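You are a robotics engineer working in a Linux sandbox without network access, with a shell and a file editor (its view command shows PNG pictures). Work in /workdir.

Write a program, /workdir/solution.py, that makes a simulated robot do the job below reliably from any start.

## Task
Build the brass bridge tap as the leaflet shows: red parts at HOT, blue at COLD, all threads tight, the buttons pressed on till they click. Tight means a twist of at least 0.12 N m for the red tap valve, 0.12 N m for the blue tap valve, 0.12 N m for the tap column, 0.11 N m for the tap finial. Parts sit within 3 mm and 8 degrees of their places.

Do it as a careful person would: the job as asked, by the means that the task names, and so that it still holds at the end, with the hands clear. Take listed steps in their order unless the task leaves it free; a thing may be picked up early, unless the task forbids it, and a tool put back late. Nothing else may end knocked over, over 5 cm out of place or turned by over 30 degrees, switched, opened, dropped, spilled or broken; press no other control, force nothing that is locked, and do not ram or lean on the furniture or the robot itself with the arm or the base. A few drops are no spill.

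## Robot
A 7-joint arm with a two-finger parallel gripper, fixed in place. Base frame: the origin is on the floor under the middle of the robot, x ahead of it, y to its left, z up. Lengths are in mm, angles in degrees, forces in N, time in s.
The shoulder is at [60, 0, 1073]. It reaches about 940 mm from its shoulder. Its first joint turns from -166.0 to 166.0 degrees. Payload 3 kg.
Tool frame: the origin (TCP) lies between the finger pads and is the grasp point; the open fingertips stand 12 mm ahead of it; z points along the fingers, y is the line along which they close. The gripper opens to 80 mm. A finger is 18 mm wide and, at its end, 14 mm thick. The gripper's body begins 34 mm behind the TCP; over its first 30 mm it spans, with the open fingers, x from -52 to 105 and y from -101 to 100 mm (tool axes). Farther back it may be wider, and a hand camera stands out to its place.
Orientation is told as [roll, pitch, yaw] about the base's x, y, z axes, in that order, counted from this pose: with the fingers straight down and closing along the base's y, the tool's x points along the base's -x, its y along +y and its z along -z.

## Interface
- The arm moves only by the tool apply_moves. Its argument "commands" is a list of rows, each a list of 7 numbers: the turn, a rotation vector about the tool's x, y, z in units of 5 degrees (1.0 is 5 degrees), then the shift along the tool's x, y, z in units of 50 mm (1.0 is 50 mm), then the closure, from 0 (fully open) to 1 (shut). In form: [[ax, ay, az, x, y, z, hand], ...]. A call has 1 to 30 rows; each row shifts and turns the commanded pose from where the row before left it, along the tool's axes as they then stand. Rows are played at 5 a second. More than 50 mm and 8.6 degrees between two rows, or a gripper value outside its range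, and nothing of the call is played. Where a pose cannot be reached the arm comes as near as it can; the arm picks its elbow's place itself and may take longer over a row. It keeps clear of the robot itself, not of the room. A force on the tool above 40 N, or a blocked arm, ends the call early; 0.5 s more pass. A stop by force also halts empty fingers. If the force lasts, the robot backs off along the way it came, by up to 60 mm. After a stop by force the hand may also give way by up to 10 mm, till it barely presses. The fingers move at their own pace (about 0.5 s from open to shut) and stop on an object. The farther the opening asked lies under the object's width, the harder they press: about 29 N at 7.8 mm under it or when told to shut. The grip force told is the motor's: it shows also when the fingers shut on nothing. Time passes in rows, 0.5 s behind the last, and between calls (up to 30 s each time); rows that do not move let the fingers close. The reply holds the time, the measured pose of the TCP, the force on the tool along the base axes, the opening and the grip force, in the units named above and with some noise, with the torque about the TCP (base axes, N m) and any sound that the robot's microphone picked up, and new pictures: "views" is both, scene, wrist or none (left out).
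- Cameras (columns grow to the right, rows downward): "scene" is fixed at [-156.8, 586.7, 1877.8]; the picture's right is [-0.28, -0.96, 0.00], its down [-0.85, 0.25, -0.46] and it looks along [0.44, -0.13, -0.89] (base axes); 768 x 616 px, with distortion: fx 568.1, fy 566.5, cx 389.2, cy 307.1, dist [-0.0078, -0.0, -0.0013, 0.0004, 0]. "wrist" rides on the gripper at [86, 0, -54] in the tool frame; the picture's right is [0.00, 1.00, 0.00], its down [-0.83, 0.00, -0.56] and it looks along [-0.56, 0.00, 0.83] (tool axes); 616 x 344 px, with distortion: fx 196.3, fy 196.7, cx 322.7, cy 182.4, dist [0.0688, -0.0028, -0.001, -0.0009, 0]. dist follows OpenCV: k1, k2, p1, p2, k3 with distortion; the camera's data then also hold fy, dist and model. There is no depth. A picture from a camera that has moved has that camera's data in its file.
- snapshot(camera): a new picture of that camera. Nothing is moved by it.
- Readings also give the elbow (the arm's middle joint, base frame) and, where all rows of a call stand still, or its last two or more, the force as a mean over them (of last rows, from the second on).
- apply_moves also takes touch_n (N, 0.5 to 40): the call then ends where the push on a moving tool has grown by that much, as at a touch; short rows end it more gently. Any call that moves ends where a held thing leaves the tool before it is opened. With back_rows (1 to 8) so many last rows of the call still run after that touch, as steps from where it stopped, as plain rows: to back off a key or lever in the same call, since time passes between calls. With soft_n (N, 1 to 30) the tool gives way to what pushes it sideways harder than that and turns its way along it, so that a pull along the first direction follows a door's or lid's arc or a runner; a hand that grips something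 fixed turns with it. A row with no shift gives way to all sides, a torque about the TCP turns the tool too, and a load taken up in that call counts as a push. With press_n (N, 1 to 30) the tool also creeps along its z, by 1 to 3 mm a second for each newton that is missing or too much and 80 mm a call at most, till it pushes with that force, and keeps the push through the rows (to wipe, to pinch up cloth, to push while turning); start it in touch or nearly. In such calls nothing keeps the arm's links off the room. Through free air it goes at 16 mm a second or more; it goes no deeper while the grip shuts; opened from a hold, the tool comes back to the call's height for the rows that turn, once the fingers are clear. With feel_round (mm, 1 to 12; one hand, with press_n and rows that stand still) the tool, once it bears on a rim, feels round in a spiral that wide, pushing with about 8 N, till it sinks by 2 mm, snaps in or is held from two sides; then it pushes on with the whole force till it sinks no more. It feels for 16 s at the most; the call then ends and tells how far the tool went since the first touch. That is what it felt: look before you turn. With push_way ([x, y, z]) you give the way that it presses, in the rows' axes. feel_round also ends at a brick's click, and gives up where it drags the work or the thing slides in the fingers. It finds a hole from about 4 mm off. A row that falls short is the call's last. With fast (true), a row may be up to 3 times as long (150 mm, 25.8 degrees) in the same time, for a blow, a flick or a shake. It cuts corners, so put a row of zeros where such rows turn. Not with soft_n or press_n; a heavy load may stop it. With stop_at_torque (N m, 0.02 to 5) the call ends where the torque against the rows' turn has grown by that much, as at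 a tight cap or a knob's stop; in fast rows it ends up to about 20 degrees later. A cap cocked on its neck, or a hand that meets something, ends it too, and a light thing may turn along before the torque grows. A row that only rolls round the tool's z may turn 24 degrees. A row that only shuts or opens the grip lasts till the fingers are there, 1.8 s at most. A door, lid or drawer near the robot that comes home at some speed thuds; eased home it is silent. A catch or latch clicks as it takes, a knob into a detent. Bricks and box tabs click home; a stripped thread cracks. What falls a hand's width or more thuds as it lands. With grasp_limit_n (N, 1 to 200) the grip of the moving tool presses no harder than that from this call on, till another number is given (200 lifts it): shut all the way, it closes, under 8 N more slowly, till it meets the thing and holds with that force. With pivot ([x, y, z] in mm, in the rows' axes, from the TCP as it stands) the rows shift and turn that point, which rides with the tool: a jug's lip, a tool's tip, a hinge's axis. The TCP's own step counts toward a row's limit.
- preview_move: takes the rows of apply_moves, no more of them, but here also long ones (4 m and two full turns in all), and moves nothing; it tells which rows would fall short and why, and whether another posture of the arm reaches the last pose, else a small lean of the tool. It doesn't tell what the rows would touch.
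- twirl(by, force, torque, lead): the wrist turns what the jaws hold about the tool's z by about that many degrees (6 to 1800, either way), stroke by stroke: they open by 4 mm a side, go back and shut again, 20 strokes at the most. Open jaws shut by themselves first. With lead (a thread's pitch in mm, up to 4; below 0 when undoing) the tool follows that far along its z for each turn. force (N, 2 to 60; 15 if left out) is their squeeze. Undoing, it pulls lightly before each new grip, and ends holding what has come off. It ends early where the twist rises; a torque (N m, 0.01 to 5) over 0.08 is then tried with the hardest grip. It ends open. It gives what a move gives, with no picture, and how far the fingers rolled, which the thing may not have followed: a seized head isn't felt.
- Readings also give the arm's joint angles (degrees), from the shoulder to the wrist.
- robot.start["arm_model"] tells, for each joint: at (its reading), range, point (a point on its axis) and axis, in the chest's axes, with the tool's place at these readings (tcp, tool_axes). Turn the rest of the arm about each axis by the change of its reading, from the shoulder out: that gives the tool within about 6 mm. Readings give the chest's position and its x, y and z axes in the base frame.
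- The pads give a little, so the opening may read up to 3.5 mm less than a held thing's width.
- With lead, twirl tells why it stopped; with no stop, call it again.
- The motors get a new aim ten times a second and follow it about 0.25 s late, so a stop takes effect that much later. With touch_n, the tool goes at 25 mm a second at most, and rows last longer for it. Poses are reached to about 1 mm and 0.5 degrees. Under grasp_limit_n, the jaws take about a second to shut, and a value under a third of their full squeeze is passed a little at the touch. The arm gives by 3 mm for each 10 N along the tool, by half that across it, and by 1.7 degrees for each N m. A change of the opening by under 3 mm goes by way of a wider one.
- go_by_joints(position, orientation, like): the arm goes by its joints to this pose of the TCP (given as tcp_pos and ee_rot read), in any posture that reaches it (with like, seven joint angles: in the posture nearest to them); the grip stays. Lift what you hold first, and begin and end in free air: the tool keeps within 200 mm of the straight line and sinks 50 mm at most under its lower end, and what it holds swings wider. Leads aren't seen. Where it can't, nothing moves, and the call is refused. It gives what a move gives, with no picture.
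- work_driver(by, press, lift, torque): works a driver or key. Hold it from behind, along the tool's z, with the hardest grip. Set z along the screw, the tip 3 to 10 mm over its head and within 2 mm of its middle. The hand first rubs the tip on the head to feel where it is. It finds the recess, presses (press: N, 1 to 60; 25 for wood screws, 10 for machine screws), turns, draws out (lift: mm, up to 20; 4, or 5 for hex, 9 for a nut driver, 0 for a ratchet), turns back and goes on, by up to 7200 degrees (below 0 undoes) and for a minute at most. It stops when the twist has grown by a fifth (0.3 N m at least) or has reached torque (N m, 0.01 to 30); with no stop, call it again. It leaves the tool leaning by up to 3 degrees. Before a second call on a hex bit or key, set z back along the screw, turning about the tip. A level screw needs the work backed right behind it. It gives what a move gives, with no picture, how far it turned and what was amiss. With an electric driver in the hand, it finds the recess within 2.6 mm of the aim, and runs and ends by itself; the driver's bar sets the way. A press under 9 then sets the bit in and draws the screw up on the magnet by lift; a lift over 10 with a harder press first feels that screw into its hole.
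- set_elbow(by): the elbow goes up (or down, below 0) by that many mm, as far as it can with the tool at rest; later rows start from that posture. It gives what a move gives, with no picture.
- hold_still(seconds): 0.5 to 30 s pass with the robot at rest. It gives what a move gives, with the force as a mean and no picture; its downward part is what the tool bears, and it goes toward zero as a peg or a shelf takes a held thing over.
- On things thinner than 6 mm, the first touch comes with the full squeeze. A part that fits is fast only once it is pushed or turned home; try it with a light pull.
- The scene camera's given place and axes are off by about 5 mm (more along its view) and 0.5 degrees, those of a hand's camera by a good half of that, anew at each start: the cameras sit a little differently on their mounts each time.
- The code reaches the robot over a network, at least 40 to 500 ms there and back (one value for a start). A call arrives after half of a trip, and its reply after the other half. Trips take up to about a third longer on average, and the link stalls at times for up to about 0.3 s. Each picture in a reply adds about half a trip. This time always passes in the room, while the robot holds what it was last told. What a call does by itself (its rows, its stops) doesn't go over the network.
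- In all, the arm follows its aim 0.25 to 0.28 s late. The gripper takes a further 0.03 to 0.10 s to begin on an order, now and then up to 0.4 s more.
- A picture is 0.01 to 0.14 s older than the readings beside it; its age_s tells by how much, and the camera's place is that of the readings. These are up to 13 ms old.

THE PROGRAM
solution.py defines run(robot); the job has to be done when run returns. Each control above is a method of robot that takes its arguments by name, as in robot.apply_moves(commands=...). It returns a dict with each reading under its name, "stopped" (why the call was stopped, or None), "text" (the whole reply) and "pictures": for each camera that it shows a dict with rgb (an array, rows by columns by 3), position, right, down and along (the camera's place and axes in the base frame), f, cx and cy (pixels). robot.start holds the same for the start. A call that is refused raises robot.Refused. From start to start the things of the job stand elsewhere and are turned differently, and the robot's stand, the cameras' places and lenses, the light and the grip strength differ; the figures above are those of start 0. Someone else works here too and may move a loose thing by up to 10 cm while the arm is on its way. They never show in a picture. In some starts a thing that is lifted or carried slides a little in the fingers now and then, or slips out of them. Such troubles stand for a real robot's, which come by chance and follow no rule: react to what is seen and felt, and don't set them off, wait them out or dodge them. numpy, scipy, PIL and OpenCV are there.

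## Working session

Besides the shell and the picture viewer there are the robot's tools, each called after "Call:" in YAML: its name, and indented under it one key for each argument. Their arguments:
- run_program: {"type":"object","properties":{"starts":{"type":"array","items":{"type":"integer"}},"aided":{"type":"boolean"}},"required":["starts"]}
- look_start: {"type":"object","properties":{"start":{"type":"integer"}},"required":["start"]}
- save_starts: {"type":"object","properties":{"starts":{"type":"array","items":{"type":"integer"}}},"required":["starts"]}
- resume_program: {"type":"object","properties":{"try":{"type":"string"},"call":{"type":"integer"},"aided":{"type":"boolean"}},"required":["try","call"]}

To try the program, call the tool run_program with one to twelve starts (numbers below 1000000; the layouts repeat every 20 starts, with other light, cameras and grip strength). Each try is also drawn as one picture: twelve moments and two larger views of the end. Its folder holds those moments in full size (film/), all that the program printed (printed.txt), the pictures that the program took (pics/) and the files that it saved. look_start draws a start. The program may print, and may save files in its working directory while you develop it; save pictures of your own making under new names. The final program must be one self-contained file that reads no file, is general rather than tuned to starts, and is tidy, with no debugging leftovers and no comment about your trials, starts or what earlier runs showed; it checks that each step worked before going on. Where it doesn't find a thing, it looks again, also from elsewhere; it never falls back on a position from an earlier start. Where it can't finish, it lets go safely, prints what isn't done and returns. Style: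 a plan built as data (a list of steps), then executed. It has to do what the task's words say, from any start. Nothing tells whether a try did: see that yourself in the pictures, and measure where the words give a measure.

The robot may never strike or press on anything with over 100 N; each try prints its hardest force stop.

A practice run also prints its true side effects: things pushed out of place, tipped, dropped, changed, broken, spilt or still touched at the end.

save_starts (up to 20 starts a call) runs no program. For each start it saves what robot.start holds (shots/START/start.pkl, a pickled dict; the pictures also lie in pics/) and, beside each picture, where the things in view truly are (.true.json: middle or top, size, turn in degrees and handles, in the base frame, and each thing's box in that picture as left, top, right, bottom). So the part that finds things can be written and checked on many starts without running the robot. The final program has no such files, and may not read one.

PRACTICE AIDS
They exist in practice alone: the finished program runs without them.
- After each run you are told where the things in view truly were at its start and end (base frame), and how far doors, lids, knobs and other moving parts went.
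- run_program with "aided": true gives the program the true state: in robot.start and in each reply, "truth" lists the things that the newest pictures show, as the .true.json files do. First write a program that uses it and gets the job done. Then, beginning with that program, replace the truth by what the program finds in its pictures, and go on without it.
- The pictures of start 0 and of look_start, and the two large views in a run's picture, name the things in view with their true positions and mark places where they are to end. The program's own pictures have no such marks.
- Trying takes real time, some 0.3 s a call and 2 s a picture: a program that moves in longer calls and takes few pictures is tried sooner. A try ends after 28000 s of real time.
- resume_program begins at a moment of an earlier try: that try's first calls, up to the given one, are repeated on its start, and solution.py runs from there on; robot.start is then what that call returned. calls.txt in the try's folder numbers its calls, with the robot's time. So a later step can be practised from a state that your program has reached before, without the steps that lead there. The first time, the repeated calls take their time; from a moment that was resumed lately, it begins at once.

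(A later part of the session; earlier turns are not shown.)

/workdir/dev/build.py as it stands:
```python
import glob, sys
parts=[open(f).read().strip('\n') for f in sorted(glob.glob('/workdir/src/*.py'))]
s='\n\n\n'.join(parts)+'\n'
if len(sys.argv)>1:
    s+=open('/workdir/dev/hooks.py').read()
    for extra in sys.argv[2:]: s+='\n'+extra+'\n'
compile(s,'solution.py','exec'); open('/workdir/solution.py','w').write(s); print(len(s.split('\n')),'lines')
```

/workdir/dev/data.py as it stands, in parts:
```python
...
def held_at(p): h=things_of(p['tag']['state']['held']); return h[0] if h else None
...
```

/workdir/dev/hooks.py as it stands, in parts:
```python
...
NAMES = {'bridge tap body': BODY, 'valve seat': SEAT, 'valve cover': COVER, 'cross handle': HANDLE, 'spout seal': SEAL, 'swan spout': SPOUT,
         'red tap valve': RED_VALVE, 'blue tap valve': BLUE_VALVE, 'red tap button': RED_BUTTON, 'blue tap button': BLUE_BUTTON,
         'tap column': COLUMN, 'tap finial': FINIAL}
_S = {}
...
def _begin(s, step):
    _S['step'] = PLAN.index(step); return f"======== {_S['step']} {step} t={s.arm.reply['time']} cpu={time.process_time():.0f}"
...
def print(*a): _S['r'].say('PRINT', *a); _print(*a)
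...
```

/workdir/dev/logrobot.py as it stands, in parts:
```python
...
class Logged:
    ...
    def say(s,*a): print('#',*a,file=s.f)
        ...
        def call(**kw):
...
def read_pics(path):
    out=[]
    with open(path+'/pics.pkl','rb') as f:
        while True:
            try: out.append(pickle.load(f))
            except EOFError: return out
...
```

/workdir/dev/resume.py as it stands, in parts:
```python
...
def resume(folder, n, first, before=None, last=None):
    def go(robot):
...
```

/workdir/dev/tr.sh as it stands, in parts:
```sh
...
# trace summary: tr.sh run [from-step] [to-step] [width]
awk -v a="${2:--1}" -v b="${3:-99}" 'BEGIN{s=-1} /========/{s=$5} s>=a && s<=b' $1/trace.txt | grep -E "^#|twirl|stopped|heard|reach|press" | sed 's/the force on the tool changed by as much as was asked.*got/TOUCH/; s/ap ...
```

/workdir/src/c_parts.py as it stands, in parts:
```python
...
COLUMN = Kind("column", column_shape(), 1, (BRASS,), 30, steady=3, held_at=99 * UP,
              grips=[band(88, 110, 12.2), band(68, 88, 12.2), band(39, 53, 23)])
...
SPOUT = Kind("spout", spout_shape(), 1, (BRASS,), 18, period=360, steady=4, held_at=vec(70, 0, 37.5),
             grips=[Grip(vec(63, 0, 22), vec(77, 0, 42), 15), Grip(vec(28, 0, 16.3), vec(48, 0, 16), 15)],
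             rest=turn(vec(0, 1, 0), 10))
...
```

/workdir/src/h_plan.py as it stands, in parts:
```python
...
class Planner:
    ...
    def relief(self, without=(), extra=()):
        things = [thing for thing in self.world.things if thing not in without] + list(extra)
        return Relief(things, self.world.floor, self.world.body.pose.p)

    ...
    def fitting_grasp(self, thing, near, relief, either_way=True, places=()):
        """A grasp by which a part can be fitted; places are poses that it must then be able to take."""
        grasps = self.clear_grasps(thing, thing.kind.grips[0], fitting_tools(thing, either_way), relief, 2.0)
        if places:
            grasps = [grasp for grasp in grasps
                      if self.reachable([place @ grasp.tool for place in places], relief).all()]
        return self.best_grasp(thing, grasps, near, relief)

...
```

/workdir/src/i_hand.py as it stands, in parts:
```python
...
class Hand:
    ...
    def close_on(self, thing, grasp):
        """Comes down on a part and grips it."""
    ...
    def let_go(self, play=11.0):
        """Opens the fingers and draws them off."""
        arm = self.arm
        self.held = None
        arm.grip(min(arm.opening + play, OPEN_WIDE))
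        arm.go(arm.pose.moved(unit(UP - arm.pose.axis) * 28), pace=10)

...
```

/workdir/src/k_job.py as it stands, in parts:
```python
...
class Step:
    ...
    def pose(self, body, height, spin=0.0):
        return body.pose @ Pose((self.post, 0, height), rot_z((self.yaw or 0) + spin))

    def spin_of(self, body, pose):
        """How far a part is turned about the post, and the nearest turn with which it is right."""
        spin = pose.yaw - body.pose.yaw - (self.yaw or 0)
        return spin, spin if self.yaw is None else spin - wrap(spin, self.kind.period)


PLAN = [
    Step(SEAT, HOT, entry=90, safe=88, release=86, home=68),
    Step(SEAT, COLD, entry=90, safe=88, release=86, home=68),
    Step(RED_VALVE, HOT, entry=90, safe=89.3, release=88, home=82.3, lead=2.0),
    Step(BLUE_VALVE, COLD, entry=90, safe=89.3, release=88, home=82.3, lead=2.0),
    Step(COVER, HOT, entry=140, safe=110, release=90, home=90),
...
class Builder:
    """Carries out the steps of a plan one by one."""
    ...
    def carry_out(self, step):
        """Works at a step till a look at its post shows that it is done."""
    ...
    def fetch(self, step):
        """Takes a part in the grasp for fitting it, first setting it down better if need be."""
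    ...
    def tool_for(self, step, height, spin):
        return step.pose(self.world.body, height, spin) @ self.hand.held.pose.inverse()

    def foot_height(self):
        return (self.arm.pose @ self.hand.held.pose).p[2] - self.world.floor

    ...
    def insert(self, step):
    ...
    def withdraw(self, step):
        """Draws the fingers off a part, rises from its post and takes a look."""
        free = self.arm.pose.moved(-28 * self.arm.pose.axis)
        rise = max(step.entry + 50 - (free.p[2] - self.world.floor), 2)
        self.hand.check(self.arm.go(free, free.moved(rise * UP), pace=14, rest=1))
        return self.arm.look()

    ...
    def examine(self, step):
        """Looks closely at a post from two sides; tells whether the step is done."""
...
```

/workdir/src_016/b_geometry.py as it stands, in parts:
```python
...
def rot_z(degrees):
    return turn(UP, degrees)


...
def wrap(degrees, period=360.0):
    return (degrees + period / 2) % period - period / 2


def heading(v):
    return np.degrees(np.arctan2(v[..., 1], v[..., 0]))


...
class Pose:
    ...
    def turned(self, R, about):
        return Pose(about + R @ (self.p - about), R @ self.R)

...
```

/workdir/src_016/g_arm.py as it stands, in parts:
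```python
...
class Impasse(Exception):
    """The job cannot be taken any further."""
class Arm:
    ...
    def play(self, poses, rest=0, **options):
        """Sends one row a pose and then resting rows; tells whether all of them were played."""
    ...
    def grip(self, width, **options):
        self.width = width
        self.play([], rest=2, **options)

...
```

```bash
cd /workdir && cut -c1-230 runs/017_start41/trace.txt | sed 's/mean force: \[[^]]*\]//; s/the force on the tool changed by as much as was asked.*/TOUCH/' | head -120
```

```text
# > carry_out ======== 12 spout at the middle post t=865.1 cpu=3
# > unwind [120.8, 70.5, -109.0, 62.7, 69.3, 137.5, 29.0]
1 apply_ comma=5 t=869.4 p=[131.6,455.2,1243.9] r=[-19.4,13.8,14.7] F=[0.6,0.4,-0.9] T=[-0.04,-0.01,0.03] w=79.7 g=0.0
2 go_by_ posit=[200.1260289945453, 438.2817287627464, 1244.0] orien=[0.0, 0.0, 117.27766456564392] like=[72.26812469700124, -17.674491552195853, 0.0, 112.19518077187847, -0.005293219826707328, 85.47534927151344, -44.99862415959906
# < unwind [70.8, -17.8, 1.2, 112.4, 0.5, 85.4, -45.5] cpu=0.1
3 apply_ comma=21 t=878.0 p=[319.5,408.8,1096.3] r=[17.5,-10.0,-11.4] F=[0.1,0.4,-0.6] T=[0.02,-0.01,0.01] w=79.7 g=0.1
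4 snapshot {'camera': 'wrist'} 
5 apply_ comma=8 t=880.7 p=[375.9,231.8,1071.5] r=[0.0,0.1,20.3] F=[0.0,1.1,-0.1] T=[-0.02,0.01,0.01] w=79.7 g=0.1
6 snapshot {'camera': 'wrist'} 
7 apply_ comma=2 t=887.2 p=[353.6,219.4,1091.1] r=[0.0,0.1,21.7] F=[-0.2,-0.2,0.0] T=[0.0,-0.01,-0.01] w=79.7 g=0.0
8 snapshot {'camera': 'wrist'} 
9 apply_ comma=7 t=889.7 p=[235.5,386.0,1098.9] r=[10.1,-17.4,20.3] F=[-0.9,-0.5,0.7] T=[0.03,-0.01,-0.02] w=79.7 g=0.0
10 snapshot {'camera': 'wrist'} 
# < inspect spout c=[317.3,326.8,941.4] tilt=1 m=0.39 err=[1.3,-0.2,-2.6] truetilt=3 cpu=8.8
# > pick spout cost=0.0 open=29 lean=1
11 apply_ comma=12 t=896.3 p=[318.5,327.0,1000.4] r=[0.1,-1.1,-48.1] F=[0.1,1.1,-0.1] T=[-0.01,0.0,0.01] w=28.7 g=0.1
12 apply_ comma=4 touch=6 t=898.1 p=[317.1,325.2,974.2] r=[0.1,-1.2,-48.0] F=[-0.5,0.2,0.0] T=[-0.01,-0.01,0.01] w=28.7 g=0.1
13 apply_ comma=4 touch=4 t=899.8 p=[319.0,325.7,952.5] r=[-0.2,-1.5,-47.9] F=[-0.4,0.4,0.3] T=[-0.03,-0.01,0.03] w=28.7 g=0.1
14 apply_ comma=3 touch=4 t=901.1 p=[317.9,326.1,944.8] r=[0.1,-1.2,-48.0] F=[-0.2,0.2,0.1] T=[0.0,-0.02,0.01] w=28.7 g=0.0
15 apply_ comma=2 t=902.4 p=[317.9,326.1,944.9] r=[0.1,-1.2,-48.0] F=[-0.3,0.0,0.7] T=[0.0,-0.02,-0.05] w=15.3 g=33.0 
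16 apply_ comma=5 t=904.1 p=[317.8,326.5,990.2] r=[0.1,-1.3,-48.0] F=[0.9,0.0,-1.5] T=[-0.05,-0.03,0.01] w=15.3 g=32.8
# < pick held p=[69.5,0.,37.5] tilt=[0.,0.,0.] w=15.3 cpu=0.1
17 apply_ comma=30 t=911.3 p=[216.8,454.4,1128.3] r=[0.2,0.1,158.1] F=[-0.5,0.9,-1.4] T=[0.01,0.04,-0.03] w=15.3 g=33.5
18 apply_ comma=11 t=914.2 p=[185.1,494.8,1173.5] r=[-0.2,-0.2,-135.4] F=[0.3,0.3,-1.8] T=[-0.05,0.02,0.02] w=15.3 g=33.0
19 snapshot {'camera': 'wrist'} 
# < measure_held held p=[69.8,0.,38.] tilt=[0.,-1.5,0.] cpu=1.6
# < track_tap True p=[234.4,544.,904.] yaw=-45.02 cpu=0.2
20 apply_ comma=5 touch=4 t=918.1 p=[184.7,493.6,1153.7] r=[0.2,1.5,-135.0] F=[-0.4,0.0,-1.6] T=[-0.05,0.04,0.04] w=15.3 g=33.4
21 apply_ comma=2 t=919.2 p=[184.3,494.4,1154.9] r=[-0.2,1.7,-135.0] F=[0.5,0.1,-1.3] T=[-0.04,0.01,0.01] w=15.3 g=32.9
22 apply_ comma=2 t=920.3 p=[184.5,494.4,1154.2] r=[-0.2,1.7,-135.0] F=[0.1,-0.1,-1.9] T=[-0.02,0.03,0.0] w=15.3 g=33.0
23 apply_ comma=28 touch=5 t=922.9 p=[183.7,493.8,1139.0] r=[0.0,1.7,-134.9] F=[0.0,-0.4,-2.0] T=[-0.03,0.02,0.06] w=15.3 g=33.1 stopped in row 9: TOUCH
24 apply_ comma=10 press=5 feel_=3 push_=[-0.03, -0.0, 1.0] t=930.3 p=[183.0,492.8,1083.7] r=[0.0,3.1,-134.4] F=[0.1,-0.5,1.6] T=[0.01,-0.02,0.05] w=15.3 g=32.5  the tool went since the first touch
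# < lower True foot=145.5 cpu=0.0
25 apply_ comma=2 t=931.7 p=[182.9,492.8,1083.7] r=[0.0,3.1,-134.4] F=[0.3,0.2,-0.4] T=[-0.01,-0.01,0.0] w=24.2 g=0.1 
26 apply_ comma=8 t=934.0 p=[182.4,491.4,1164.4] r=[0.0,3.1,-134.4] F=[-0.6,0.1,0.2] T=[0.02,-0.01,0.0] w=24.2 g=0.0
27 snapshot {'camera': 'wrist'} 
# < track_tap True p=[234.3,544.3,904.] yaw=-45.04 cpu=0.2
# < gauge spout at the middle post dz=-0.6 yaw=-0.0 tilt=0 views=1 cpu=0.7
# > carry_out ======== 13 seal at the middle post t=934.0 cpu=15
28 apply_ comma=16 t=939.6 p=[139.0,332.1,995.4] r=[0.1,0.2,126.3] F=[-1.1,0.5,0.0] T=[0.01,-0.06,-0.02] w=79.9 g=0.1
29 apply_ comma=4 touch=6 t=941.3 p=[140.3,332.0,979.3] r=[-0.2,-0.2,126.5] F=[-0.7,-0.5,-0.4] T=[-0.01,0.02,-0.01] w=79.9 g=0.2
30 snapshot {'camera': 'wrist'} 
31 apply_ comma=7 t=943.8 p=[221.0,343.3,974.2] r=[0.0,-0.2,156.4] F=[0.3,-0.7,0.5] T=[0.0,-0.01,-0.01] w=79.9 g=0.0
32 snapshot {'camera': 'wrist'} 
# < inspect seal c=[211.5,348.2,908.2] tilt=0 m=0.39 err=[0.5,-0.8,0.2] truetilt=0 cpu=1.6
# > pick seal cost=3.4 open=41.6 lean=0
33 apply_ comma=1 t=946.3 p=[210.6,348.3,947.4] r=[0.0,0.2,158.6] F=[-0.5,-0.2,0.4] T=[0.02,0.0,0.0] w=41.9 g=0.0
34 apply_ comma=4 touch=4 t=948.0 p=[212.4,349.2,927.4] r=[0.0,0.1,159.1] F=[0.1,1.5,-0.5] T=[-0.02,0.05,0.02] w=41.9 g=0.1
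35 apply_ comma=4 touch=4 t=949.5 p=[211.1,347.4,918.3] r=[0.1,0.1,158.6] F=[-0.3,0.6,-0.2] T=[0.01,0.01,0.04] w=41.9 g=0.1
36 apply_ comma=2 t=950.6 p=[211.0,348.2,918.4] r=[0.1,0.1,158.6] F=[-0.3,-0.4,-0.3] T=[0.02,0.01,0.03] w=41.9 g=0.1
37 apply_ comma=2 t=952.0 p=[211.3,348.3,918.5] r=[0.1,-0.2,158.6] F=[0.0,0.3,-0.3] T=[0.04,0.02,0.0] w=26.0 g=33.3 
38 apply_ comma=5 t=953.7 p=[211.1,348.5,963.0] r=[0.1,-0.2,158.6] F=[-0.6,0.9,0.4] T=[-0.03,0.0,0.02] w=26.0 g=33.3
# < pick held p=[0.5,0.,14.4] tilt=[0.,0.,0.] w=26.0 cpu=0.1
39 apply_ comma=3 t=955.1 p=[212.0,348.0,1001.5] r=[0.1,-0.2,158.6] F=[0.9,-1.2,0.3] T=[0.0,0.04,0.04] w=26.0 g=32.7
40 apply_ comma=9 t=957.8 p=[232.0,544.6,1150.9] r=[-0.3,0.2,-164.7] F=[1.5,0.2,0.5] T=[0.01,-0.01,-0.01] w=26.0 g=32.8
41 snapshot {'camera': 'wrist'} 
# < measure_held held p=[0.5,-0.,14.6] tilt=[0.,0.,0.] cpu=0.2
# < track_tap True p=[234.1,543.6,904.] yaw=-45.18 cpu=0.1
42 apply_ comma=5 touch=4 t=960.1 p=[234.0,543.1,1132.3] r=[0.2,0.0,-165.3] F=[0.5,0.3,0.4] T=[0.03,0.04,0.02] w=26.0 g=33.0
43 apply_ comma=13 touch=5 t=962.7 p=[233.1,543.8,1117.5] r=[0.2,0.0,-165.3] F=[-0.5,0.9,0.1] T=[0.01,-0.04,0.01] w=26.0 g=33.2 stopped in row 9: TOUCH
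44 apply_ comma=10 press=5 feel_=3 push_=[-0.0, -0.003, 1.0] t=971.1 p=[232.6,544.4,1102.1] r=[0.2,0.1,-165.4] F=[0.1,-0.5,0.4] T=[0.01,0.01,-0.01] w=26.0 g=33.2  the tool went since the first touch: 
# < lower True foot=183.5 cpu=0.0
45 apply_ comma=2 t=972.2 p=[232.5,544.5,1102.0] r=[0.2,0.1,-165.4] F=[0.7,0.2,-1.0] T=[-0.04,-0.01,0.0] w=35.4 g=0.0 
46 apply_ comma=7 t=974.3 p=[232.0,545.2,1163.4] r=[0.3,0.1,-165.4] F=[-0.3,-0.5,-0.8] T=[-0.01,0.0,0.01] w=35.4 g=0.0
47 snapshot {'camera': 'wrist'} 
# < track_tap True p=[233.8,543.7,904.] yaw=-45.24 cpu=0.2
# < gauge seal at the middle post dz=0.5 yaw=0.0 tilt=0 views=1 cpu=0.3
# > carry_out ======== 14 finial at the middle post t=974.3 cpu=18
48 apply_ comma=10 t=978.3 p=[439.2,369.2,970.1] r=[-17.5,9.8,164.1] F=[-1.2,-0.2,-0.3] T=[0.01,-0.03,0.01] w=79.8 g=0.1
49 snapshot {'camera': 'wrist'} 
50 apply_ comma=6 t=980.7 p=[514.7,449.2,994.4] r=[-0.1,-0.3,180.0] F=[-0.8,0.7,1.1] T=[0.01,0.02,0.04] w=79.8 g=0.0
51 snapshot {'camera': 'wrist'} 
# < inspect finial c=[500.5,448.4,921.5] tilt=0 m=0.54 err=[0.5,-0.6,0.5] truetilt=0 cpu=2.5
# > pick finial cost=0.7 open=39.4 lean=0
52 apply_ comma=1 t=984.6 p=[500.3,448.7,963.2] r=[-0.2,0.2,178.6] F=[0.0,0.9,-0.3] T=[-0.04,-0.01,0.03] w=40.0 g=0.0
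53 apply_ comma=2 touch=6 t=985.9 p=[500.5,448.7,949.3] r=[-0.2,0.2,178.6] F=[0.2,0.3,0.2] T=[0.0,-0.02,0.02] w=40.0 g=0.0
54 apply_ comma=4 touch=4 t=987.6 p=[501.1,447.9,926.5] r=[0.4,-0.2,179.0] F=[-0.3,-0.3,-1.0] T=[0.0,0.0,-0.02] w=40.0 g=0.1
55 apply_ comma=3 touch=4 t=988.9 p=[500.8,448.4,919.3] r=[-0.1,-0.2,178.5] F=[0.1,0.3,0.4] T=[0.01,0.0,0.0] w=40.0 g=0.1
56 apply_ comma=2 t=990.2 p=[500.7,448.6,919.3] r=[-0.1,0.3,178.5] F=[-0.3,-0.3,0.4] T=[-0.03,0.03,-0.01] w=25.1 g=33.0 
57 apply_ comma=5 t=992.0 p=[500.9,448.5,963.9] r=[-0.1,0.4,178.5] F=[0.4,0.0,0.4] T=[0.04,0.0,-0.01] w=25.1 g=33.6
# < pick held p=[-0.2,0.,15.3] tilt=[0.,0.,0.] w=25.1 cpu=0.1
58 apply_ comma=11 t=995.0 p=[234.9,544.2,1152.6] r=[0.2,-0.2,164.7] F=[0.6,1.2,-0.5] T=[0.02,-0.04,0.01] w=25.1 g=32.6
59 snapshot {'camera': 'wrist'} 
# < measure_held held p=[-0.2,-0.,14.9] tilt=[0.,0.,0.] cpu=0.2
# < track_tap True p=[233.8,543.9,904.] yaw=-45.19 cpu=0.1
60 apply_ comma=5 touch=4 t=997.4 p=[234.7,543.3,1133.4] r=[0.2,-0.2,164.7] F=[0.4,0.7,0.2] T=[0.03,-0.01,0.01] w=25.1 g=33.1
61 apply_ comma=2 t=998.5 p=[233.2,543.4,1132.2] r=[-0.4,0.2,165.2] F=[0.5,-0.1,-0.5] T=[0.0,0.01,-0.01] w=25.1 g=32.5
62 apply_ comma=2 t=999.6 p=[234.0,544.6,1132.9] r=[0.2,-0.2,164.7] F=[-0.2,-0.5,0.2] T=[0.01,-0.03,-0.01] w=25.1 g=32.7
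63 apply_ comma=2 t=1000.8 p=[233.5,543.4,1132.6] r=[0.1,0.3,164.6] F=[-1.0,-0.1,-0.1] T=[0.02,0.01,0.02] w=25.1 g=32.8
64 apply_ comma=6 touch=5 t=1002.5 p=[233.8,543.7,1127.6] r=[0.0,0.1,164.8] F=[0.2,0.1,-1.0] T=[0.0,-0.08,-0.01] w=25.1 g=33.3 stopped in row 5: TOUCH
# < lower True foot=208.7 cpu=0.0
65 twirl by=1800 force=16 torqu=0.2 lead=1.0 t=1064.3 p=[232.8,544.1,1123.5] r=[-0.1,-0.2,-25.5] F=[-0.1,0.4,0.0] T=[0.0,-0.01,0.01] w=39.5 g=0.1  fingers rolled: 1090.0 strokes: 7
66 twirl by=1800 force=16 torqu=0.2 lead=1.0 t=1124.0 p=[232.3,544.2,1121.0] r=[-0.4,0.0,-26.4] F=[0.2,-0.3,-0.5] T=[0.0,-0.01,0.0] w=40.3 g=0.1  fingers rolled: 900.0 strokes: 6
67 twirl by=1800 force=16 torqu=0.2 lead=1.0 t=1170.9 p=[232.8,544.0,1121.4] r=[0.0,0.0,24.7] F=[-0.2,-0.8,-0.4] T=[0.03,0.02,0.03] w=39.4 g=0.1  fingers rolled: 290.0 strokes: 6 stopped: the twist 
68 apply_ comma=6 t=1172.8 p=[232.9,543.8,1164.9] r=[0.0,0.0,24.7] F=[-0.9,-0.7,0.1] T=[-0.01,0.0,0.02] w=39.4 g=0.0
69 snapshot {'camera': 'wrist'} 
# < track_tap True p=[234.2,543.8,904.] yaw=-45.02 cpu=0.3
# < gauge finial at the middle post dz=-0.0 yaw=0.0 tilt=0 views=1 cpu=0.4
70 apply_ comma=5 t=1176.0 p=[177.5,493.2,1212.5] r=[-0.2,-0.1,42.2] F=[0.6,0.6,0.2] T=[0.0,0.0,0.0] w=79.7 g=0.0
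71 snapshot {'camera': 'wrist'} 
72 apply_ comma=8 t=1178.7 p=[325.5,447.5,1208.3] r=[0.3,-19.8,72.1] F=[-0.3,-0.4,-0.5] T=[0.01,0.0,-0.04] w=79.7 g=0.1
73 snapshot {'camera': 'wrist'} 
# < track_tap True p=[234.6,544.2,904.] yaw=-45.15 cpu=0.5
# < gauge handle at HOT dz=-0.4 yaw=16.2 tilt=0 views=2 cpu=1.3
# < track_tap True p=[234.6,544.3,904.] yaw=-45.24 cpu=0.3
# < gauge handle at COLD dz=-0.9 yaw=-0.2 tilt=0 views=2 cpu=1.0
# < track_tap True p=[234.8,544.5,904.] yaw=-45.03 cpu=0.3
# < gauge red button at HOT dz=-0.1 yaw=0.0 tilt=0 views=2 cpu=0.5
# < track_tap True p=[234.8,544.5,904.] yaw=-45.03 cpu=0.3
# < gauge blue button at COLD dz=2.3 yaw=0.0 tilt=0 views=2 cpu=0.6
# < track_tap True p=[234.8,544.4,904.] yaw=-45.06 cpu=0.3
# < gauge spout at the middle post dz=-0.1 yaw=-0.1 tilt=0 views=2 cpu=1.7
# < track_tap True p=[234.7,544.3,904.] yaw=-45.10 cpu=0.3
# < gauge finial at the middle post dz=-0.2 yaw=0.0 tilt=0 views=2 cpu=0.7
# > carry_out ======== 6 handle at HOT t=1178.7 cpu=30
74 apply_ comma=8 t=1189.8 p=[179.9,612.9,1138.0] r=[0.3,-19.8,72.1] F=[0.2,0.3,0.8] T=[0.0,-0.02,-0.02] w=79.7 g=0.1
75 snapshot {'camera': 'wrist'} 
76 apply_ comma=7 t=1192.3 p=[137.2,671.9,1104.6] r=[0.1,-0.3,49.2] F=[1.1,-0.1,0.1] T=[-0.04,-0.02,0.04] w=79.7 g=0.0
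77 snapshot {'camera': 'wrist'} 
# < track_tap True p=[234.3,544.1,904.] yaw=-44.87 cpu=0.5
```

View /workdir/runs/017_start41/film.png

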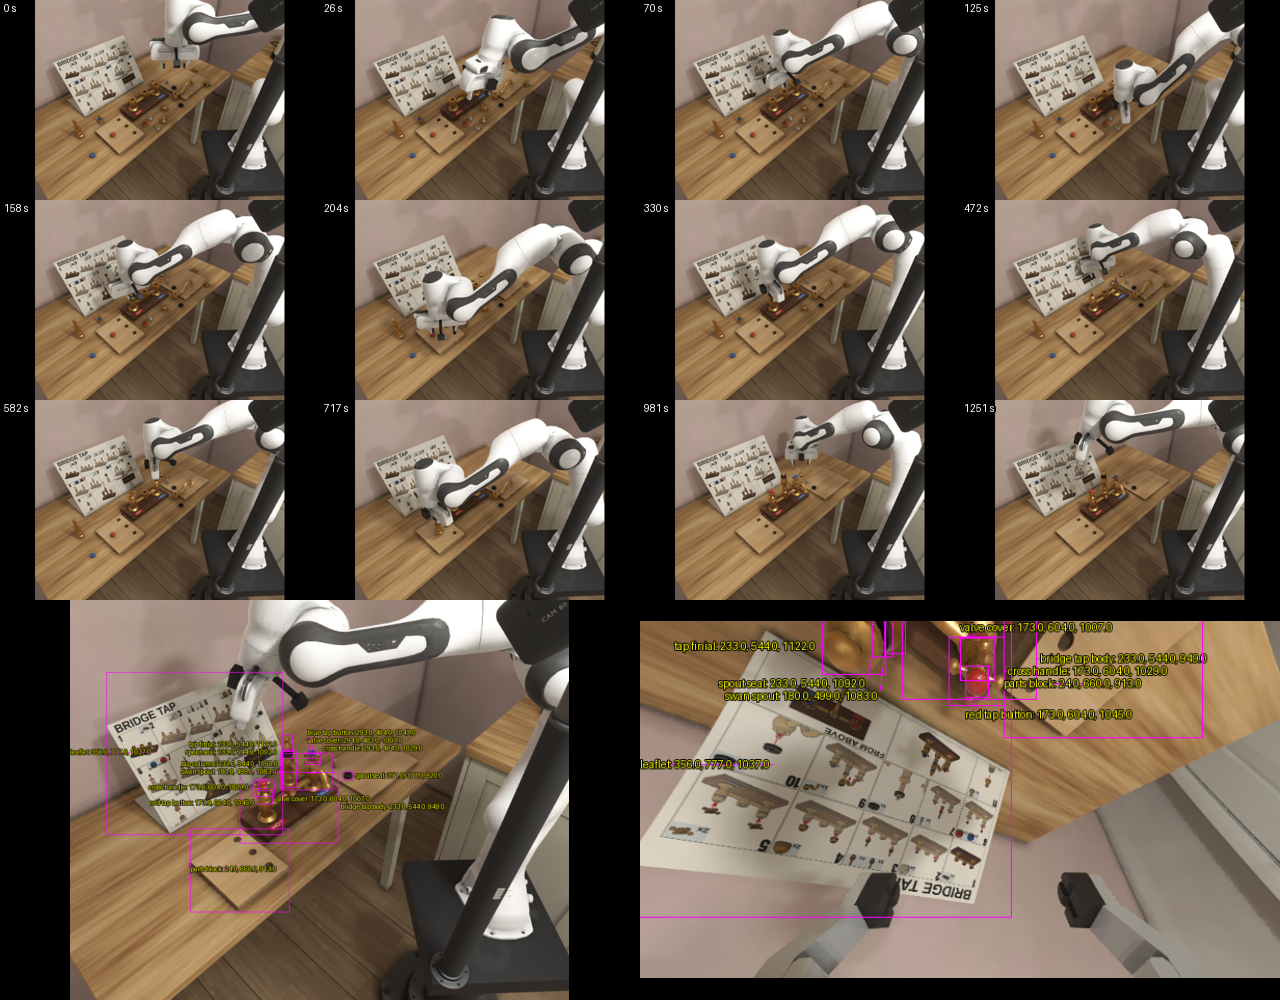

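```bash
cd /workdir && cat > tmp/f1.py <<'E'
import sys; sys.path.insert(0,'dev')
from logrobot import read_pics
for run in sys.argv[1:]:
    print(run); last=None
    for p in read_pics('runs/'+run):
        if p['tag'] and (p['tag'].get('step') or 0)>=6:
            t={}
            for u in p['truth'] or []:
                if u['name'] in('tap finial','swan spout','spout seal','tap column','bridge tap body','cross handle') and (u['centre'][2]>1000 or 'body' in u['name']) and u['centre'][2]<1125: t.setdefault(u['name'].split()[-1],[]).append(int(u['yaw']))
            if t!=last and 'column' in t: print(p['n'],p['tag']['step'],t)
            last=t
E
python tmp/f1.py 016_start55 016_start44 016_start46 016_start52 016_start65 016_start51 | cut -c1-200; grep -h "twirl" runs/016_start*/trace.txt | grep "force=33" | grep stopped | sed 's/.*g=//; s/mean force: \[[^]]*\]//' | cut -c1-260
```

```text
016_start55
323 10 {'body': [-45], 'handle': [-45, -44], 'column': [48]}
338 10 {'body': [-45], 'handle': [-45, -44], 'column': [99]}
344 10 {'body': [-45], 'handle': [-44, -44], 'column': [105]}
361 11 {'body': [-45], 'handle': [-44, -44], 'seal': [67], 'column': [105]}
391 12 {'body': [-45], 'handle': [-44, -44], 'spout': [-44], 'seal': [68], 'column': [105]}
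408 13 {'body': [-45], 'handle': [-44, -44], 'seal': [-4, 68], 'spout': [-44], 'column': [105]}
435 14 {'body': [-45], 'handle': [-44, -44], 'seal': [-20, 59], 'spout': [-56], 'column': [102], 'finial': [119]}
453 14 {'body': [-45], 'handle': [-44, -44], 'seal': [-27, 54], 'spout': [-62], 'column': [99], 'finial': [109]}
469 14 {'body': [-45], 'handle': [-44, -44], 'seal': [-28, 54], 'spout': [-63], 'column': [99], 'finial': [106]}
492 12 {'body': [-45], 'handle': [-44, -44], 'seal': [-11, 59], 'spout': [-45], 'column': [99], 'finial': [124]}
016_start44
352 10 {'body': [-53], 'handle': [36, 37], 'column': [-11]}
360 10 {'body': [-53], 'handle': [37, 37], 'column': [-2]}
380 11 {'body': [-53], 'handle': [37, 37], 'seal': [-120], 'column': [-2]}
398 12 {'body': [-53], 'handle': [37, 37], 'spout': [-52], 'seal': [-120], 'column': [-2]}
422 13 {'body': [-53], 'handle': [37, 37], 'seal': [-168, -120], 'spout': [-52], 'column': [-2]}
445 14 {'body': [-53], 'handle': [37, 37], 'seal': [176, -131], 'spout': [-64], 'column': [-10], 'finial': [48]}
474 12 {'body': [-53], 'handle': [37, 37], 'seal': [-173, -128], 'spout': [-53], 'column': [-10], 'finial': [59]}
016_start46
364 10 {'body': [-64], 'handle': [118, 26], 'column': [-137]}
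373 10 {'body': [-64], 'handle': [118, 26], 'column': [-136]}
393 11 {'body': [-64], 'handle': [118, 26], 'seal': [26], 'column': [-136]}
415 12 {'body': [-64], 'handle': [118, 26], 'seal': [26], 'spout': [-64], 'column': [-136]}
442 13 {'body': [-64], 'handle': [118, 26], 'seal': [26, -154], 'spout': [-64], 'column': [-136]}
464 14 {'body': [-64], 'handle': [118, 26], 'seal': [24, -156], 'spout': [-68], 'column': [-136], 'finial': [164]}
016_start52
318 10 {'body': [-42], 'handle': [-42, 48], 'column': [-47]}
335 10 {'body': [-42], 'handle': [-42, 48], 'column': [-141]}
343 10 {'body': [-42], 'handle': [-42, 48], 'column': [-140]}
362 11 {'body': [-42], 'handle': [-42, 48], 'seal': [-49], 'column': [-140]}
402 12 {'body': [-42], 'handle': [-42, 48], 'spout': [-44], 'seal': [-49], 'column': [-140]}
417 12 {'body': [-42], 'handle': [-42, 48], 'spout': [-42], 'seal': [-49], 'column': [-140]}
445 13 {'body': [-42], 'handle': [-42, 48], 'seal': [62, -49], 'spout': [-41], 'column': [-140]}
468 14 {'body': [-42], 'handle': [-42, 48], 'seal': [49, -56], 'spout': [-51], 'column': [-142], 'finial': [-8]}
490 12 {'body': [-42], 'handle': [-42, 48], 'seal': [56, -55], 'spout': [-44], 'column': [-142], 'finial': [3]}
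505 12 {'body': [-42], 'handle': [-42, 48], 'seal': [58, -56], 'spout': [-43], 'column': [-142], 'finial': [7]}
016_start65
331 10 {'body': [-39], 'handle': [-129, 51], 'column': [122]}
357 11 {'body': [-39], 'handle': [-129, 51], 'seal': [-152], 'column': [122]}
375 12 {'body': [-39], 'handle': [-129, 51], 'spout': [-54], 'seal': [-152], 'column': [122]}
389 12 {'body': [-39], 'handle': [-129, 51], 'spout': [-37], 'seal': [-149], 'column': [122]}
410 13 {'body': [-39], 'handle': [-129, 51], 'seal': [127, -149], 'spout': [-37], 'column': [122]}
426 13 {'body': [-39], 'handle': [-129, 51], 'seal': [127, -149], 'spout': [-36], 'column': [122]}
443 13 {'body': [-39], 'handle': [-129, 51], 'seal': [127, -149], 'spout': [-37], 'column': [122]}
469 14 {'body': [-39], 'handle': [-129, 51], 'seal': [122, -150], 'spout': [-39], 'column': [122], 'finial': [-44]}
016_start51
301 10 {'body': [-131], 'handle': [49, -40], 'column': [109]}
307 10 {'body': [-131], 'handle': [49, -40], 'column': [110]}
330 11 {'body': [-131], 'handle': [49, -40], 'seal': [-87], 'column': [110]}
350 12 {'body': [-131], 'handle': [49, -40], 'seal': [-87], 'spout': [-130], 'column': [110]}
367 13 {'body': [-131], 'handle': [49, -40], 'seal': [-87, 78], 'spout': [-130], 'column': [110]}
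405 14 {'body': [-131], 'handle': [49, -40], 'seal': [-92, 72], 'spout': [-136], 'column': [109], 'finial': [-86]}
426 12 {'body': [-131], 'handle': [49, -40], 'seal': [-90, 77], 'spout': [-130], 'column': [109], 'finial': [-81]}
0.1  fingers rolled: 1074.0 strokes: 9 stopped: the twist at the wrist rose to the torque asked for
0.0  fingers rolled: 285.0 strokes: 4 stopped: the twist at the wrist rose to the torque asked for
0.0  fingers rolled: 61.0 strokes: 2 stopped: the twist at the wrist rose to the torque asked for
0.1  fingers rolled: 11.0 strokes: 2 stopped: the twist at the wrist rose to the torque asked for
0.1  fingers rolled: 413.0 strokes: 6 stopped: the twist at the wrist rose to the torque asked for
0.1  fingers rolled: 308.0 strokes: 4 stopped: the twist at the wrist rose to the torque asked for
0.2  fingers rolled: 76.0 strokes: 2 stopped: the twist at the wrist rose to the torque asked for
```

```bash
cd /workdir && python - <<'E'
import sys; sys.path.insert(0,'dev')
from logrobot import read_pics
print([(p['n'],p['tag']['step']) for p in read_pics('runs/016_start41') if p['tag'] and p['tag']['step'] in(10,11)])
E
cat > tmp/x1.py <<'E'
def yaws(b, label):
    r = _S['r']; t = {}
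    for cam in ('scene', 'wrist'):
        for u in r.snapshot(camera=cam).get('truth') or []:
            if u['name'] in ('tap finial', 'swan spout', 'spout seal', 'tap column', 'bridge tap body') and (u['centre'][2] > 1000 or 'body' in u['name']):
                t[u['name'].split()[-1] + str(int(u['centre'][2] > 1075)) * ('seal' in u['name'])] = (int(u['yaw']), u['centre'][2])
    r.say('YAWS', label, dict(sorted(t.items())))
def post_torque(b):
    arm = b.arm; F = []; T = []
    for _ in range(4):
        arm.call('hold_still', seconds=0.5); F.append(arm.reply['force']); T.append(arm.reply['ft_torque'])
    lever = (arm.pose.p - b.world.body.pose.p) / 1000
    return np.mean(T, 0)[2] + np.cross(lever, np.mean(F, 0))[2]
def experiment(b):
    arm, hand = b.arm, b.hand
    PLAN[12].yaw = -70
    for s in PLAN[11:14]: b.carry_out(s)
    s = PLAN[14]; _begin(b, s); b.fetch(s); b.insert(s); hand.held = None
    yaws(b, 'on')
    for torque in (0.06, 0.09, 0.12, 0.15, 0.18, 0.21):
        for k in range(5):
            arm.call('twirl', by=1800, force=16, torque=torque, lead=1.0); arm.width = arm.opening
            yaws(b, f'twirl {torque} {arm.stopped[:50]}')
            if arm.stopped: break
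    b.withdraw(s); PLAN[12].yaw = -90
    s = PLAN[12]; b.done.discard(s); b.examine(s); part = b.placed[s]; spin, right = s.spin_of(b.world.body, part.pose)
    grasp = b.planner.fitting_grasp(part, arm.pose, b.planner.relief([b.placed[o] for o in PLAN[12:]]))
    hand.close_on(part, grasp); yaws(b, f'gripped {spin:.1f} {post_torque(b):.2f}')
    for angle in np.arange(spin - 3, spin - 25, -3):
        arm.go(b.tool_for(s, b.foot_height(), angle), pace=3, touch_n=10); yaws(b, f'swivel {angle:.1f} {post_torque(b):.2f}')
        if arm.stopped: break
    hand.let_go(); b.withdraw(s); yaws(b, 'released')
    s = PLAN[14]; b.examine(s); part = b.placed[s]
    hand.close_on(part, b.planner.fitting_grasp(part, arm.pose, b.planner.relief([part]))); hand.held = None
    yaws(b, f'finial gripped {post_torque(b):.2f}')
    for k, d in enumerate([-2, -2, 2, 2, 2, 2, 3, 3, 3, 3, 3, 3, -3, -3, -3, -3, -3, -3, -3, -3]):
        arm.go(arm.pose.turned(rot_z(d), arm.pose.p)); yaws(b, f'finial turned {d} {post_torque(b):.2f}')
    hand.let_go()
    raise Impasse('end of experiment')
resume('016_start41', 305, 11, experiment)
E
python dev/build.py dev "$(cat dev/resume.py)" "$(cat tmp/x1.py)"
```

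```text
[(267, 10), (269, 10), (275, 10), (283, 10), (285, 10), (294, 10), (302, 10), (304, 11), (306, 11), (315, 11), (317, 11), (326, 11), (333, 11)]
2647 lines
```

Call:
resume_program:
  try: "016_start41"
  call: 334
  aided: true

```text
start 41: the program ran to its end; ended at 1668 s after 359 calls; force stops 0; side effects: none; picture: runs/018_start41/film.png
truly, at the start (base frame, mm): bridge tap body middle [233.0, 545.0, 949.0], turned -45.0 degrees; valve seat middle [50.0, 479.0, 910.0], turned -176.0 degrees; valve cover middle [188.0, 441.0, 917.0], turned 126.0 degrees; cross handle middle [390.0, 170.0, 919.0], turned 95.0 degrees; valve seat middle [116.0, 518.0, 910.0], turned 2.0 degrees; valve cover middle [406.0, 504.0, 917.0], turned 180.0 degrees; cross handle middle [547.0, 227.0, 912.0], turned -5.0 degrees; spout seal middle [211.0, 349.0, 908.0], turned -131.0 degrees; swan spout middle [316.0, 327.0, 944.0], turned 42.0 degrees; spout seal middle [351.0, 377.0, 920.0], turned -93.0 degrees; red tap valve middle [72.0, 542.0, 933.0], turned 65.0 degrees; red tap button middle [3.0, 689.0, 930.0], turned 44.0 degrees; blue tap valve middle [106.0, 768.0, 933.0], turned 160.0 degrees; blue tap button middle [-92.0, 764.0, 912.0], turned -60.0 degrees; tap column middle [17.0, 845.0, 968.0], turned -66.0 degrees; tap finial middle [97.0, 449.0, 921.0], turned -86.0 degrees
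truly, at the end (base frame, mm): bridge tap body middle [233.0, 544.0, 949.0], turned -45.0 degrees; valve cover middle [173.0, 604.0, 1007.0], turned 102.0 degrees; cross handle middle [293.0, 484.0, 1029.0], turned 135.0 degrees; valve cover middle [294.0, 483.0, 1007.0], turned 168.0 degrees; cross handle middle [173.0, 604.0, 1029.0], turned 152.0 degrees; spout seal middle [233.0, 544.0, 1054.0], turned -111.0 degrees; swan spout middle [169.0, 519.0, 1093.0], turned -69.0 degrees; spout seal middle [233.0, 544.0, 1100.0], turned -94.0 degrees; red tap button middle [173.0, 604.0, 1045.0], turned -2.0 degrees; blue tap button middle [293.0, 484.0, 1047.0], turned -17.0 degrees; tap column middle [233.0, 544.0, 1050.0], turned -19.0 degrees; tap finial middle [233.0, 544.0, 1122.0], turned 179.0 degrees; leaflet middle [356.0, 777.0, 1037.0], turned -45.0 degrees; parts block middle [24.0, 660.0, 913.0], turned -45.0 degrees; parts board middle [410.0, 304.0, 924.0], turned -45.0 degrees
Giving up end of experiment
['finial at the middle post']
```

```bash
cd /workdir && grep -E "YAWS|twirl|PRINT|gauge" runs/018_start41/trace.txt | sed "s/mean force: \[[^]]*\]//; s/ r=\[[^]]*\]//; s/'body': ([^)]*), //; s/, 1[0-9][0-9][0-9].0)/)/g; s/F=.*w=/w=/" | cut -c1-220
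```

```text
# < gauge seal at the middle post dz=-2.3 yaw=0.0 tilt=0 views=1 cpu=0.5
# < gauge spout at the middle post dz=1.7 yaw=-0.1 tilt=0 views=1 cpu=1.0
# < gauge seal at the middle post dz=1.4 yaw=0.0 tilt=0 views=1 cpu=0.5
# YAWS on {'column': (-9), 'finial': (-102), 'seal0': (-83), 'seal1': (-46), 'spout': (-23)}
93 twirl by=1800 force=16 torqu=0.06 lead=1.0 t=1105.6 p=[233.6,543.8,1125.1] w=39.7 g=0.0  fingers rolled: 1001.0 strokes: 8
# YAWS twirl 0.06  {'column': (-9), 'finial': (-11), 'seal0': (-84), 'seal1': (-47), 'spout': (-24)}
96 twirl by=1800 force=16 torqu=0.06 lead=1.0 t=1173.5 p=[232.7,544.2,1122.2] w=38.7 g=0.0  fingers rolled: 720.0 strokes: 9
# YAWS twirl 0.06  {'column': (-9), 'finial': (-10), 'seal0': (-85), 'seal1': (-48), 'spout': (-25)}
99 twirl by=1800 force=16 torqu=0.06 lead=1.0 t=1237.7 p=[233.0,543.9,1121.2] w=38.7 g=0.1  fingers rolled: 407.0 strokes: 10
# YAWS twirl 0.06  {'column': (-9), 'finial': (-58), 'seal0': (-87), 'seal1': (-51), 'spout': (-28)}
102 twirl by=1800 force=16 torqu=0.06 lead=1.0 t=1260.6 p=[233.4,543.9,1121.1] w=38.7 g=0.0  fingers rolled: 64.0 strokes: 3 stopped: the twist at the wrist rose to the torque asked for
# YAWS twirl 0.06 the twist at the wrist rose to the torque asked fo {'column': (-9), 'finial': (-128), 'seal0': (-87), 'seal1': (-53), 'spout': (-28)}
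105 twirl by=1800 force=16 torqu=0.09 lead=1.0 t=1273.0 p=[233.2,543.9,1121.1] w=38.7 g=0.1  fingers rolled: 2.0 strokes: 2 stopped: the twist at the wrist rose to the torque asked for
# YAWS twirl 0.09 the twist at the wrist rose to the torque asked fo {'column': (-9), 'finial': (-134), 'seal0': (-87), 'seal1': (-53), 'spout': (-29)}
108 twirl by=1800 force=16 torqu=0.12 lead=1.0 t=1285.6 p=[232.9,544.1,1121.2] w=38.7 g=0.1  fingers rolled: 2.0 strokes: 2 stopped: the twist at the wrist rose to the torque asked for
# YAWS twirl 0.12 the twist at the wrist rose to the torque asked fo {'column': (-10), 'finial': (-139), 'seal0': (-88), 'seal1': (-54), 'spout': (-30)}
111 twirl by=1800 force=16 torqu=0.15 lead=1.0 t=1298.0 p=[232.7,544.2,1121.3] w=38.8 g=0.0  fingers rolled: 2.0 strokes: 2 stopped: the twist at the wrist rose to the torque asked for
# YAWS twirl 0.15 the twist at the wrist rose to the torque asked fo {'column': (-12), 'finial': (-145), 'seal0': (-90), 'seal1': (-56), 'spout': (-31)}
114 twirl by=1800 force=16 torqu=0.18 lead=1.0 t=1310.7 p=[232.0,544.7,1121.3] w=38.8 g=0.0  fingers rolled: 1.0 strokes: 2 stopped: the twist at the wrist rose to the torque asked for
# YAWS twirl 0.18 the twist at the wrist rose to the torque asked fo {'column': (-14), 'finial': (-149), 'seal0': (-92), 'seal1': (-58), 'spout': (-34)}
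117 twirl by=1800 force=16 torqu=0.21 lead=1.0 t=1382.2 p=[233.2,544.0,1122.0] w=38.7 g=0.2  fingers rolled: 1060.0 strokes: 7
# YAWS twirl 0.21  {'column': (-17), 'finial': (-158), 'seal0': (-96), 'seal1': (-65), 'spout': (-39)}
120 twirl by=1800 force=16 torqu=0.21 lead=1.0 t=1430.1 p=[232.9,543.7,1122.1] w=38.8 g=0.0  fingers rolled: 252.0 strokes: 6 stopped: the twist at the wrist rose to the torque asked for
# YAWS twirl 0.21 the twist at the wrist rose to the torque asked fo {'column': (-20), 'finial': (-163), 'seal0': (-100), 'seal1': (-69), 'spout': (-43)}
# < gauge spout at the middle post dz=-1.2 yaw=-0.2 tilt=0 views=2 cpu=1.3
# YAWS gripped -0.2 -0.01 {'column': (-20), 'finial': (-164), 'seal0': (-100), 'seal1': (-71), 'spout': (-45)}
# YAWS swivel -3.2 0.01 {'column': (-20), 'finial': (-167), 'seal0': (-101), 'seal1': (-74), 'spout': (-48)}
# YAWS swivel -6.2 0.01 {'column': (-20), 'finial': (-170), 'seal0': (-102), 'seal1': (-77), 'spout': (-51)}
# YAWS swivel -9.2 0.01 {'column': (-20), 'finial': (-172), 'seal0': (-103), 'seal1': (-80), 'spout': (-54)}
# YAWS swivel -12.2 -0.04 {'column': (-20), 'finial': (-175), 'seal0': (-105), 'seal1': (-83), 'spout': (-57)}
# YAWS swivel -15.2 -0.03 {'column': (-20), 'finial': (-178), 'seal0': (-106), 'seal1': (-86), 'spout': (-60)}
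# YAWS swivel -18.2 0.00 {'column': (-20), 'finial': (180), 'seal0': (-108), 'seal1': (-89), 'spout': (-63)}
# YAWS swivel -21.2 0.00 {'column': (-20), 'finial': (177), 'seal0': (-110), 'seal1': (-92), 'spout': (-66)}
# YAWS swivel -24.2 0.03 {'column': (-20), 'finial': (175), 'seal1': (-95), 'spout': (-70)}
# YAWS released {'column': (-20), 'finial': (175), 'seal0': (-111), 'seal1': (-95), 'spout': (-70)}
# < gauge finial at the middle post dz=0.5 yaw=0.0 tilt=0 views=2 cpu=0.4
# YAWS finial gripped -0.03 {'column': (-20), 'finial': (175), 'seal0': (-111), 'seal1': (-95), 'spout': (-70)}
# YAWS finial turned -2 -0.01 {'column': (-20), 'finial': (175), 'seal0': (-111), 'seal1': (-95), 'spout': (-70)}
# YAWS finial turned -2 0.05 {'column': (-20), 'finial': (175), 'seal0': (-111), 'seal1': (-95), 'spout': (-70)}
# YAWS finial turned 2 -0.07 {'column': (-18), 'finial': (177), 'seal0': (-110), 'seal1': (-94), 'spout': (-68)}
# YAWS finial turned 2 -0.06 {'column': (-17), 'finial': (179), 'seal0': (-108), 'seal1': (-92), 'spout': (-66)}
# YAWS finial turned 2 -0.07 {'column': (-15), 'finial': (-179), 'seal0': (-107), 'seal1': (-90), 'spout': (-64)}
# YAWS finial turned 2 -0.08 {'column': (-14), 'finial': (-177), 'seal0': (-105), 'seal1': (-88), 'spout': (-63)}
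# YAWS finial turned 3 -0.08 {'column': (-12), 'finial': (-175), 'seal0': (-103), 'seal1': (-86), 'spout': (-61)}
# YAWS finial turned 3 -0.05 {'column': (-9), 'finial': (-171), 'seal0': (-100), 'seal1': (-83), 'spout': (-58)}
# YAWS finial turned 3 -0.05 {'column': (-6), 'finial': (-168), 'seal0': (-97), 'seal1': (-80), 'spout': (-55)}
# YAWS finial turned 3 -0.03 {'column': (-4), 'finial': (-166), 'seal0': (-95), 'seal1': (-77), 'spout': (-52)}
# YAWS finial turned 3 -0.02 {'column': (0), 'finial': (-162), 'seal0': (-92), 'seal1': (-74), 'spout': (-49)}
# YAWS finial turned 3 -0.03 {'column': (3), 'finial': (-159), 'seal0': (-88), 'seal1': (-71), 'spout': (-46)}
# YAWS finial turned -3 -0.00 {'column': (0), 'finial': (-162), 'seal0': (-91), 'seal1': (-74), 'spout': (-49)}
# YAWS finial turned -3 0.01 {'column': (-3), 'finial': (-164), 'seal0': (-94), 'seal1': (-77), 'spout': (-52)}
# YAWS finial turned -3 0.07 {'column': (-6), 'finial': (-167), 'seal0': (-97), 'seal1': (-80), 'spout': (-54)}
# YAWS finial turned -3 0.05 {'column': (-8), 'finial': (-170), 'seal0': (-100), 'seal1': (-83), 'spout': (-57)}
# YAWS finial turned -3 0.07 {'column': (-11), 'finial': (-173), 'seal0': (-103), 'seal1': (-86), 'spout': (-60)}
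# YAWS finial turned -3 0.10 {'column': (-14), 'finial': (-175), 'seal0': (-105), 'seal1': (-88), 'spout': (-63)}
# YAWS finial turned -3 0.10 {'column': (-16), 'finial': (-178), 'seal0': (-108), 'seal1': (-91), 'spout': (-65)}
# YAWS finial turned -3 0.10 {'column': (-19), 'finial': (179), 'seal0': (-111), 'seal1': (-94), 'spout': (-69)}
# PRINT Giving up end of experiment
# PRINT ['finial at the middle post']
```

```bash
cd /workdir && grep -c "heard" runs/018_start41/trace.txt; grep "heard" runs/018_start41/trace.txt | cut -c1-50,150-260; cat > tmp/x2.py <<'E'
def yaws(b, names):
    r = _S['r']; t = {}
    for u in r.snapshot(camera='wrist').get('truth') or []:
        if NAMES.get(u['name']) in names and u['centre'][2] > 1000: t[u['name'].split()[-1]] = (int(u['yaw']), int(u['centre'][2]))
    return t
def tz(arm, n=4):
    T = []
    for _ in range(n): arm.call('hold_still', seconds=0.5); T.append(arm.reply['ft_torque'][2])
    return np.mean(T)
def probe(b, step, X, way, rows=24, each=0.5):
    arm = b.arm; wide = arm.opening; arm.grip(0); t0 = tz(arm, 3); p0 = arm.pose
    arm.play([p0.turned(rot_z(way * each * (k + 1)), p0.p) for k in range(rows)], stop_at_torque=X)
    stopped = arm.stopped; turned = wrap(heading(arm.pose.R[:, 0]) - heading(p0.R[:, 0])); t1 = arm.reply['ft_torque'][2]; t2 = tz(arm, 3)
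    arm.grip(wide)
    _S['r'].say('PROBE', step.kind.name, f'X={X} way={way} t0={t0:.2f} turned={turned:.1f} t1={t1:.2f} t2={t2:.2f}', yaws(b, (step.kind, COLUMN, SPOUT)), stopped[:60])
    return stopped
_plain_tighten = Builder.tighten
def _tighten(b, step):
    _plain_tighten(b, step)
    if b.arm.pose.p[2] - b.world.floor - step.kind.held_at[2] > step.home + 4: return
    _S['r'].say('PROBE', step.kind.name, 'after twirl', yaws(b, (step.kind, COLUMN, SPOUT)))
    misses = 0
    for X in (0.06, 0.09, 0.12, 0.15, 0.18, 0.21, 0.25):
        while misses < 4 and not probe(b, step, X, -1): misses += 1
    if step.kind is not COLUMN:
        for X in (0.06, 0.09, 0.12, 0.15, 0.18, 0.21):
            if not probe(b, step, X, 1, 12): break
        for _ in range(4): probe(b, step, 0.06, 1)
Builder.tighten = _tighten
Builder.disturbed = lambda b: []
PLAN[:] = [PLAN[i] for i in (0, 2, 10, 11, 12, 13, 14)]
E
python dev/build.py dev "$(cat tmp/x2.py)"
```

```text
0
2605 lines
```

```bash
cd /workdir && cat >> tmp/x2.py <<'E'
_shut = Builder.gets_shut_in
Builder.gets_shut_in = lambda b, t: any(s.kind is t.kind for s in PLAN) and _shut(b, t)
E
python dev/build.py dev "$(cat tmp/x2.py)"; grep -h -m1 "pick held" -B1 runs/016_start*/trace.txt | grep -o "g=[0-9.]*"; ls runs | grep 016
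```

```text
2607 lines
g=33.1
g=24.4
g=30.4
g=34.1
g=23.8
g=24.6
g=45.2
g=26.2
016_start41
016_start44
016_start46
016_start51
016_start52
016_start55
016_start65
016_start70
```

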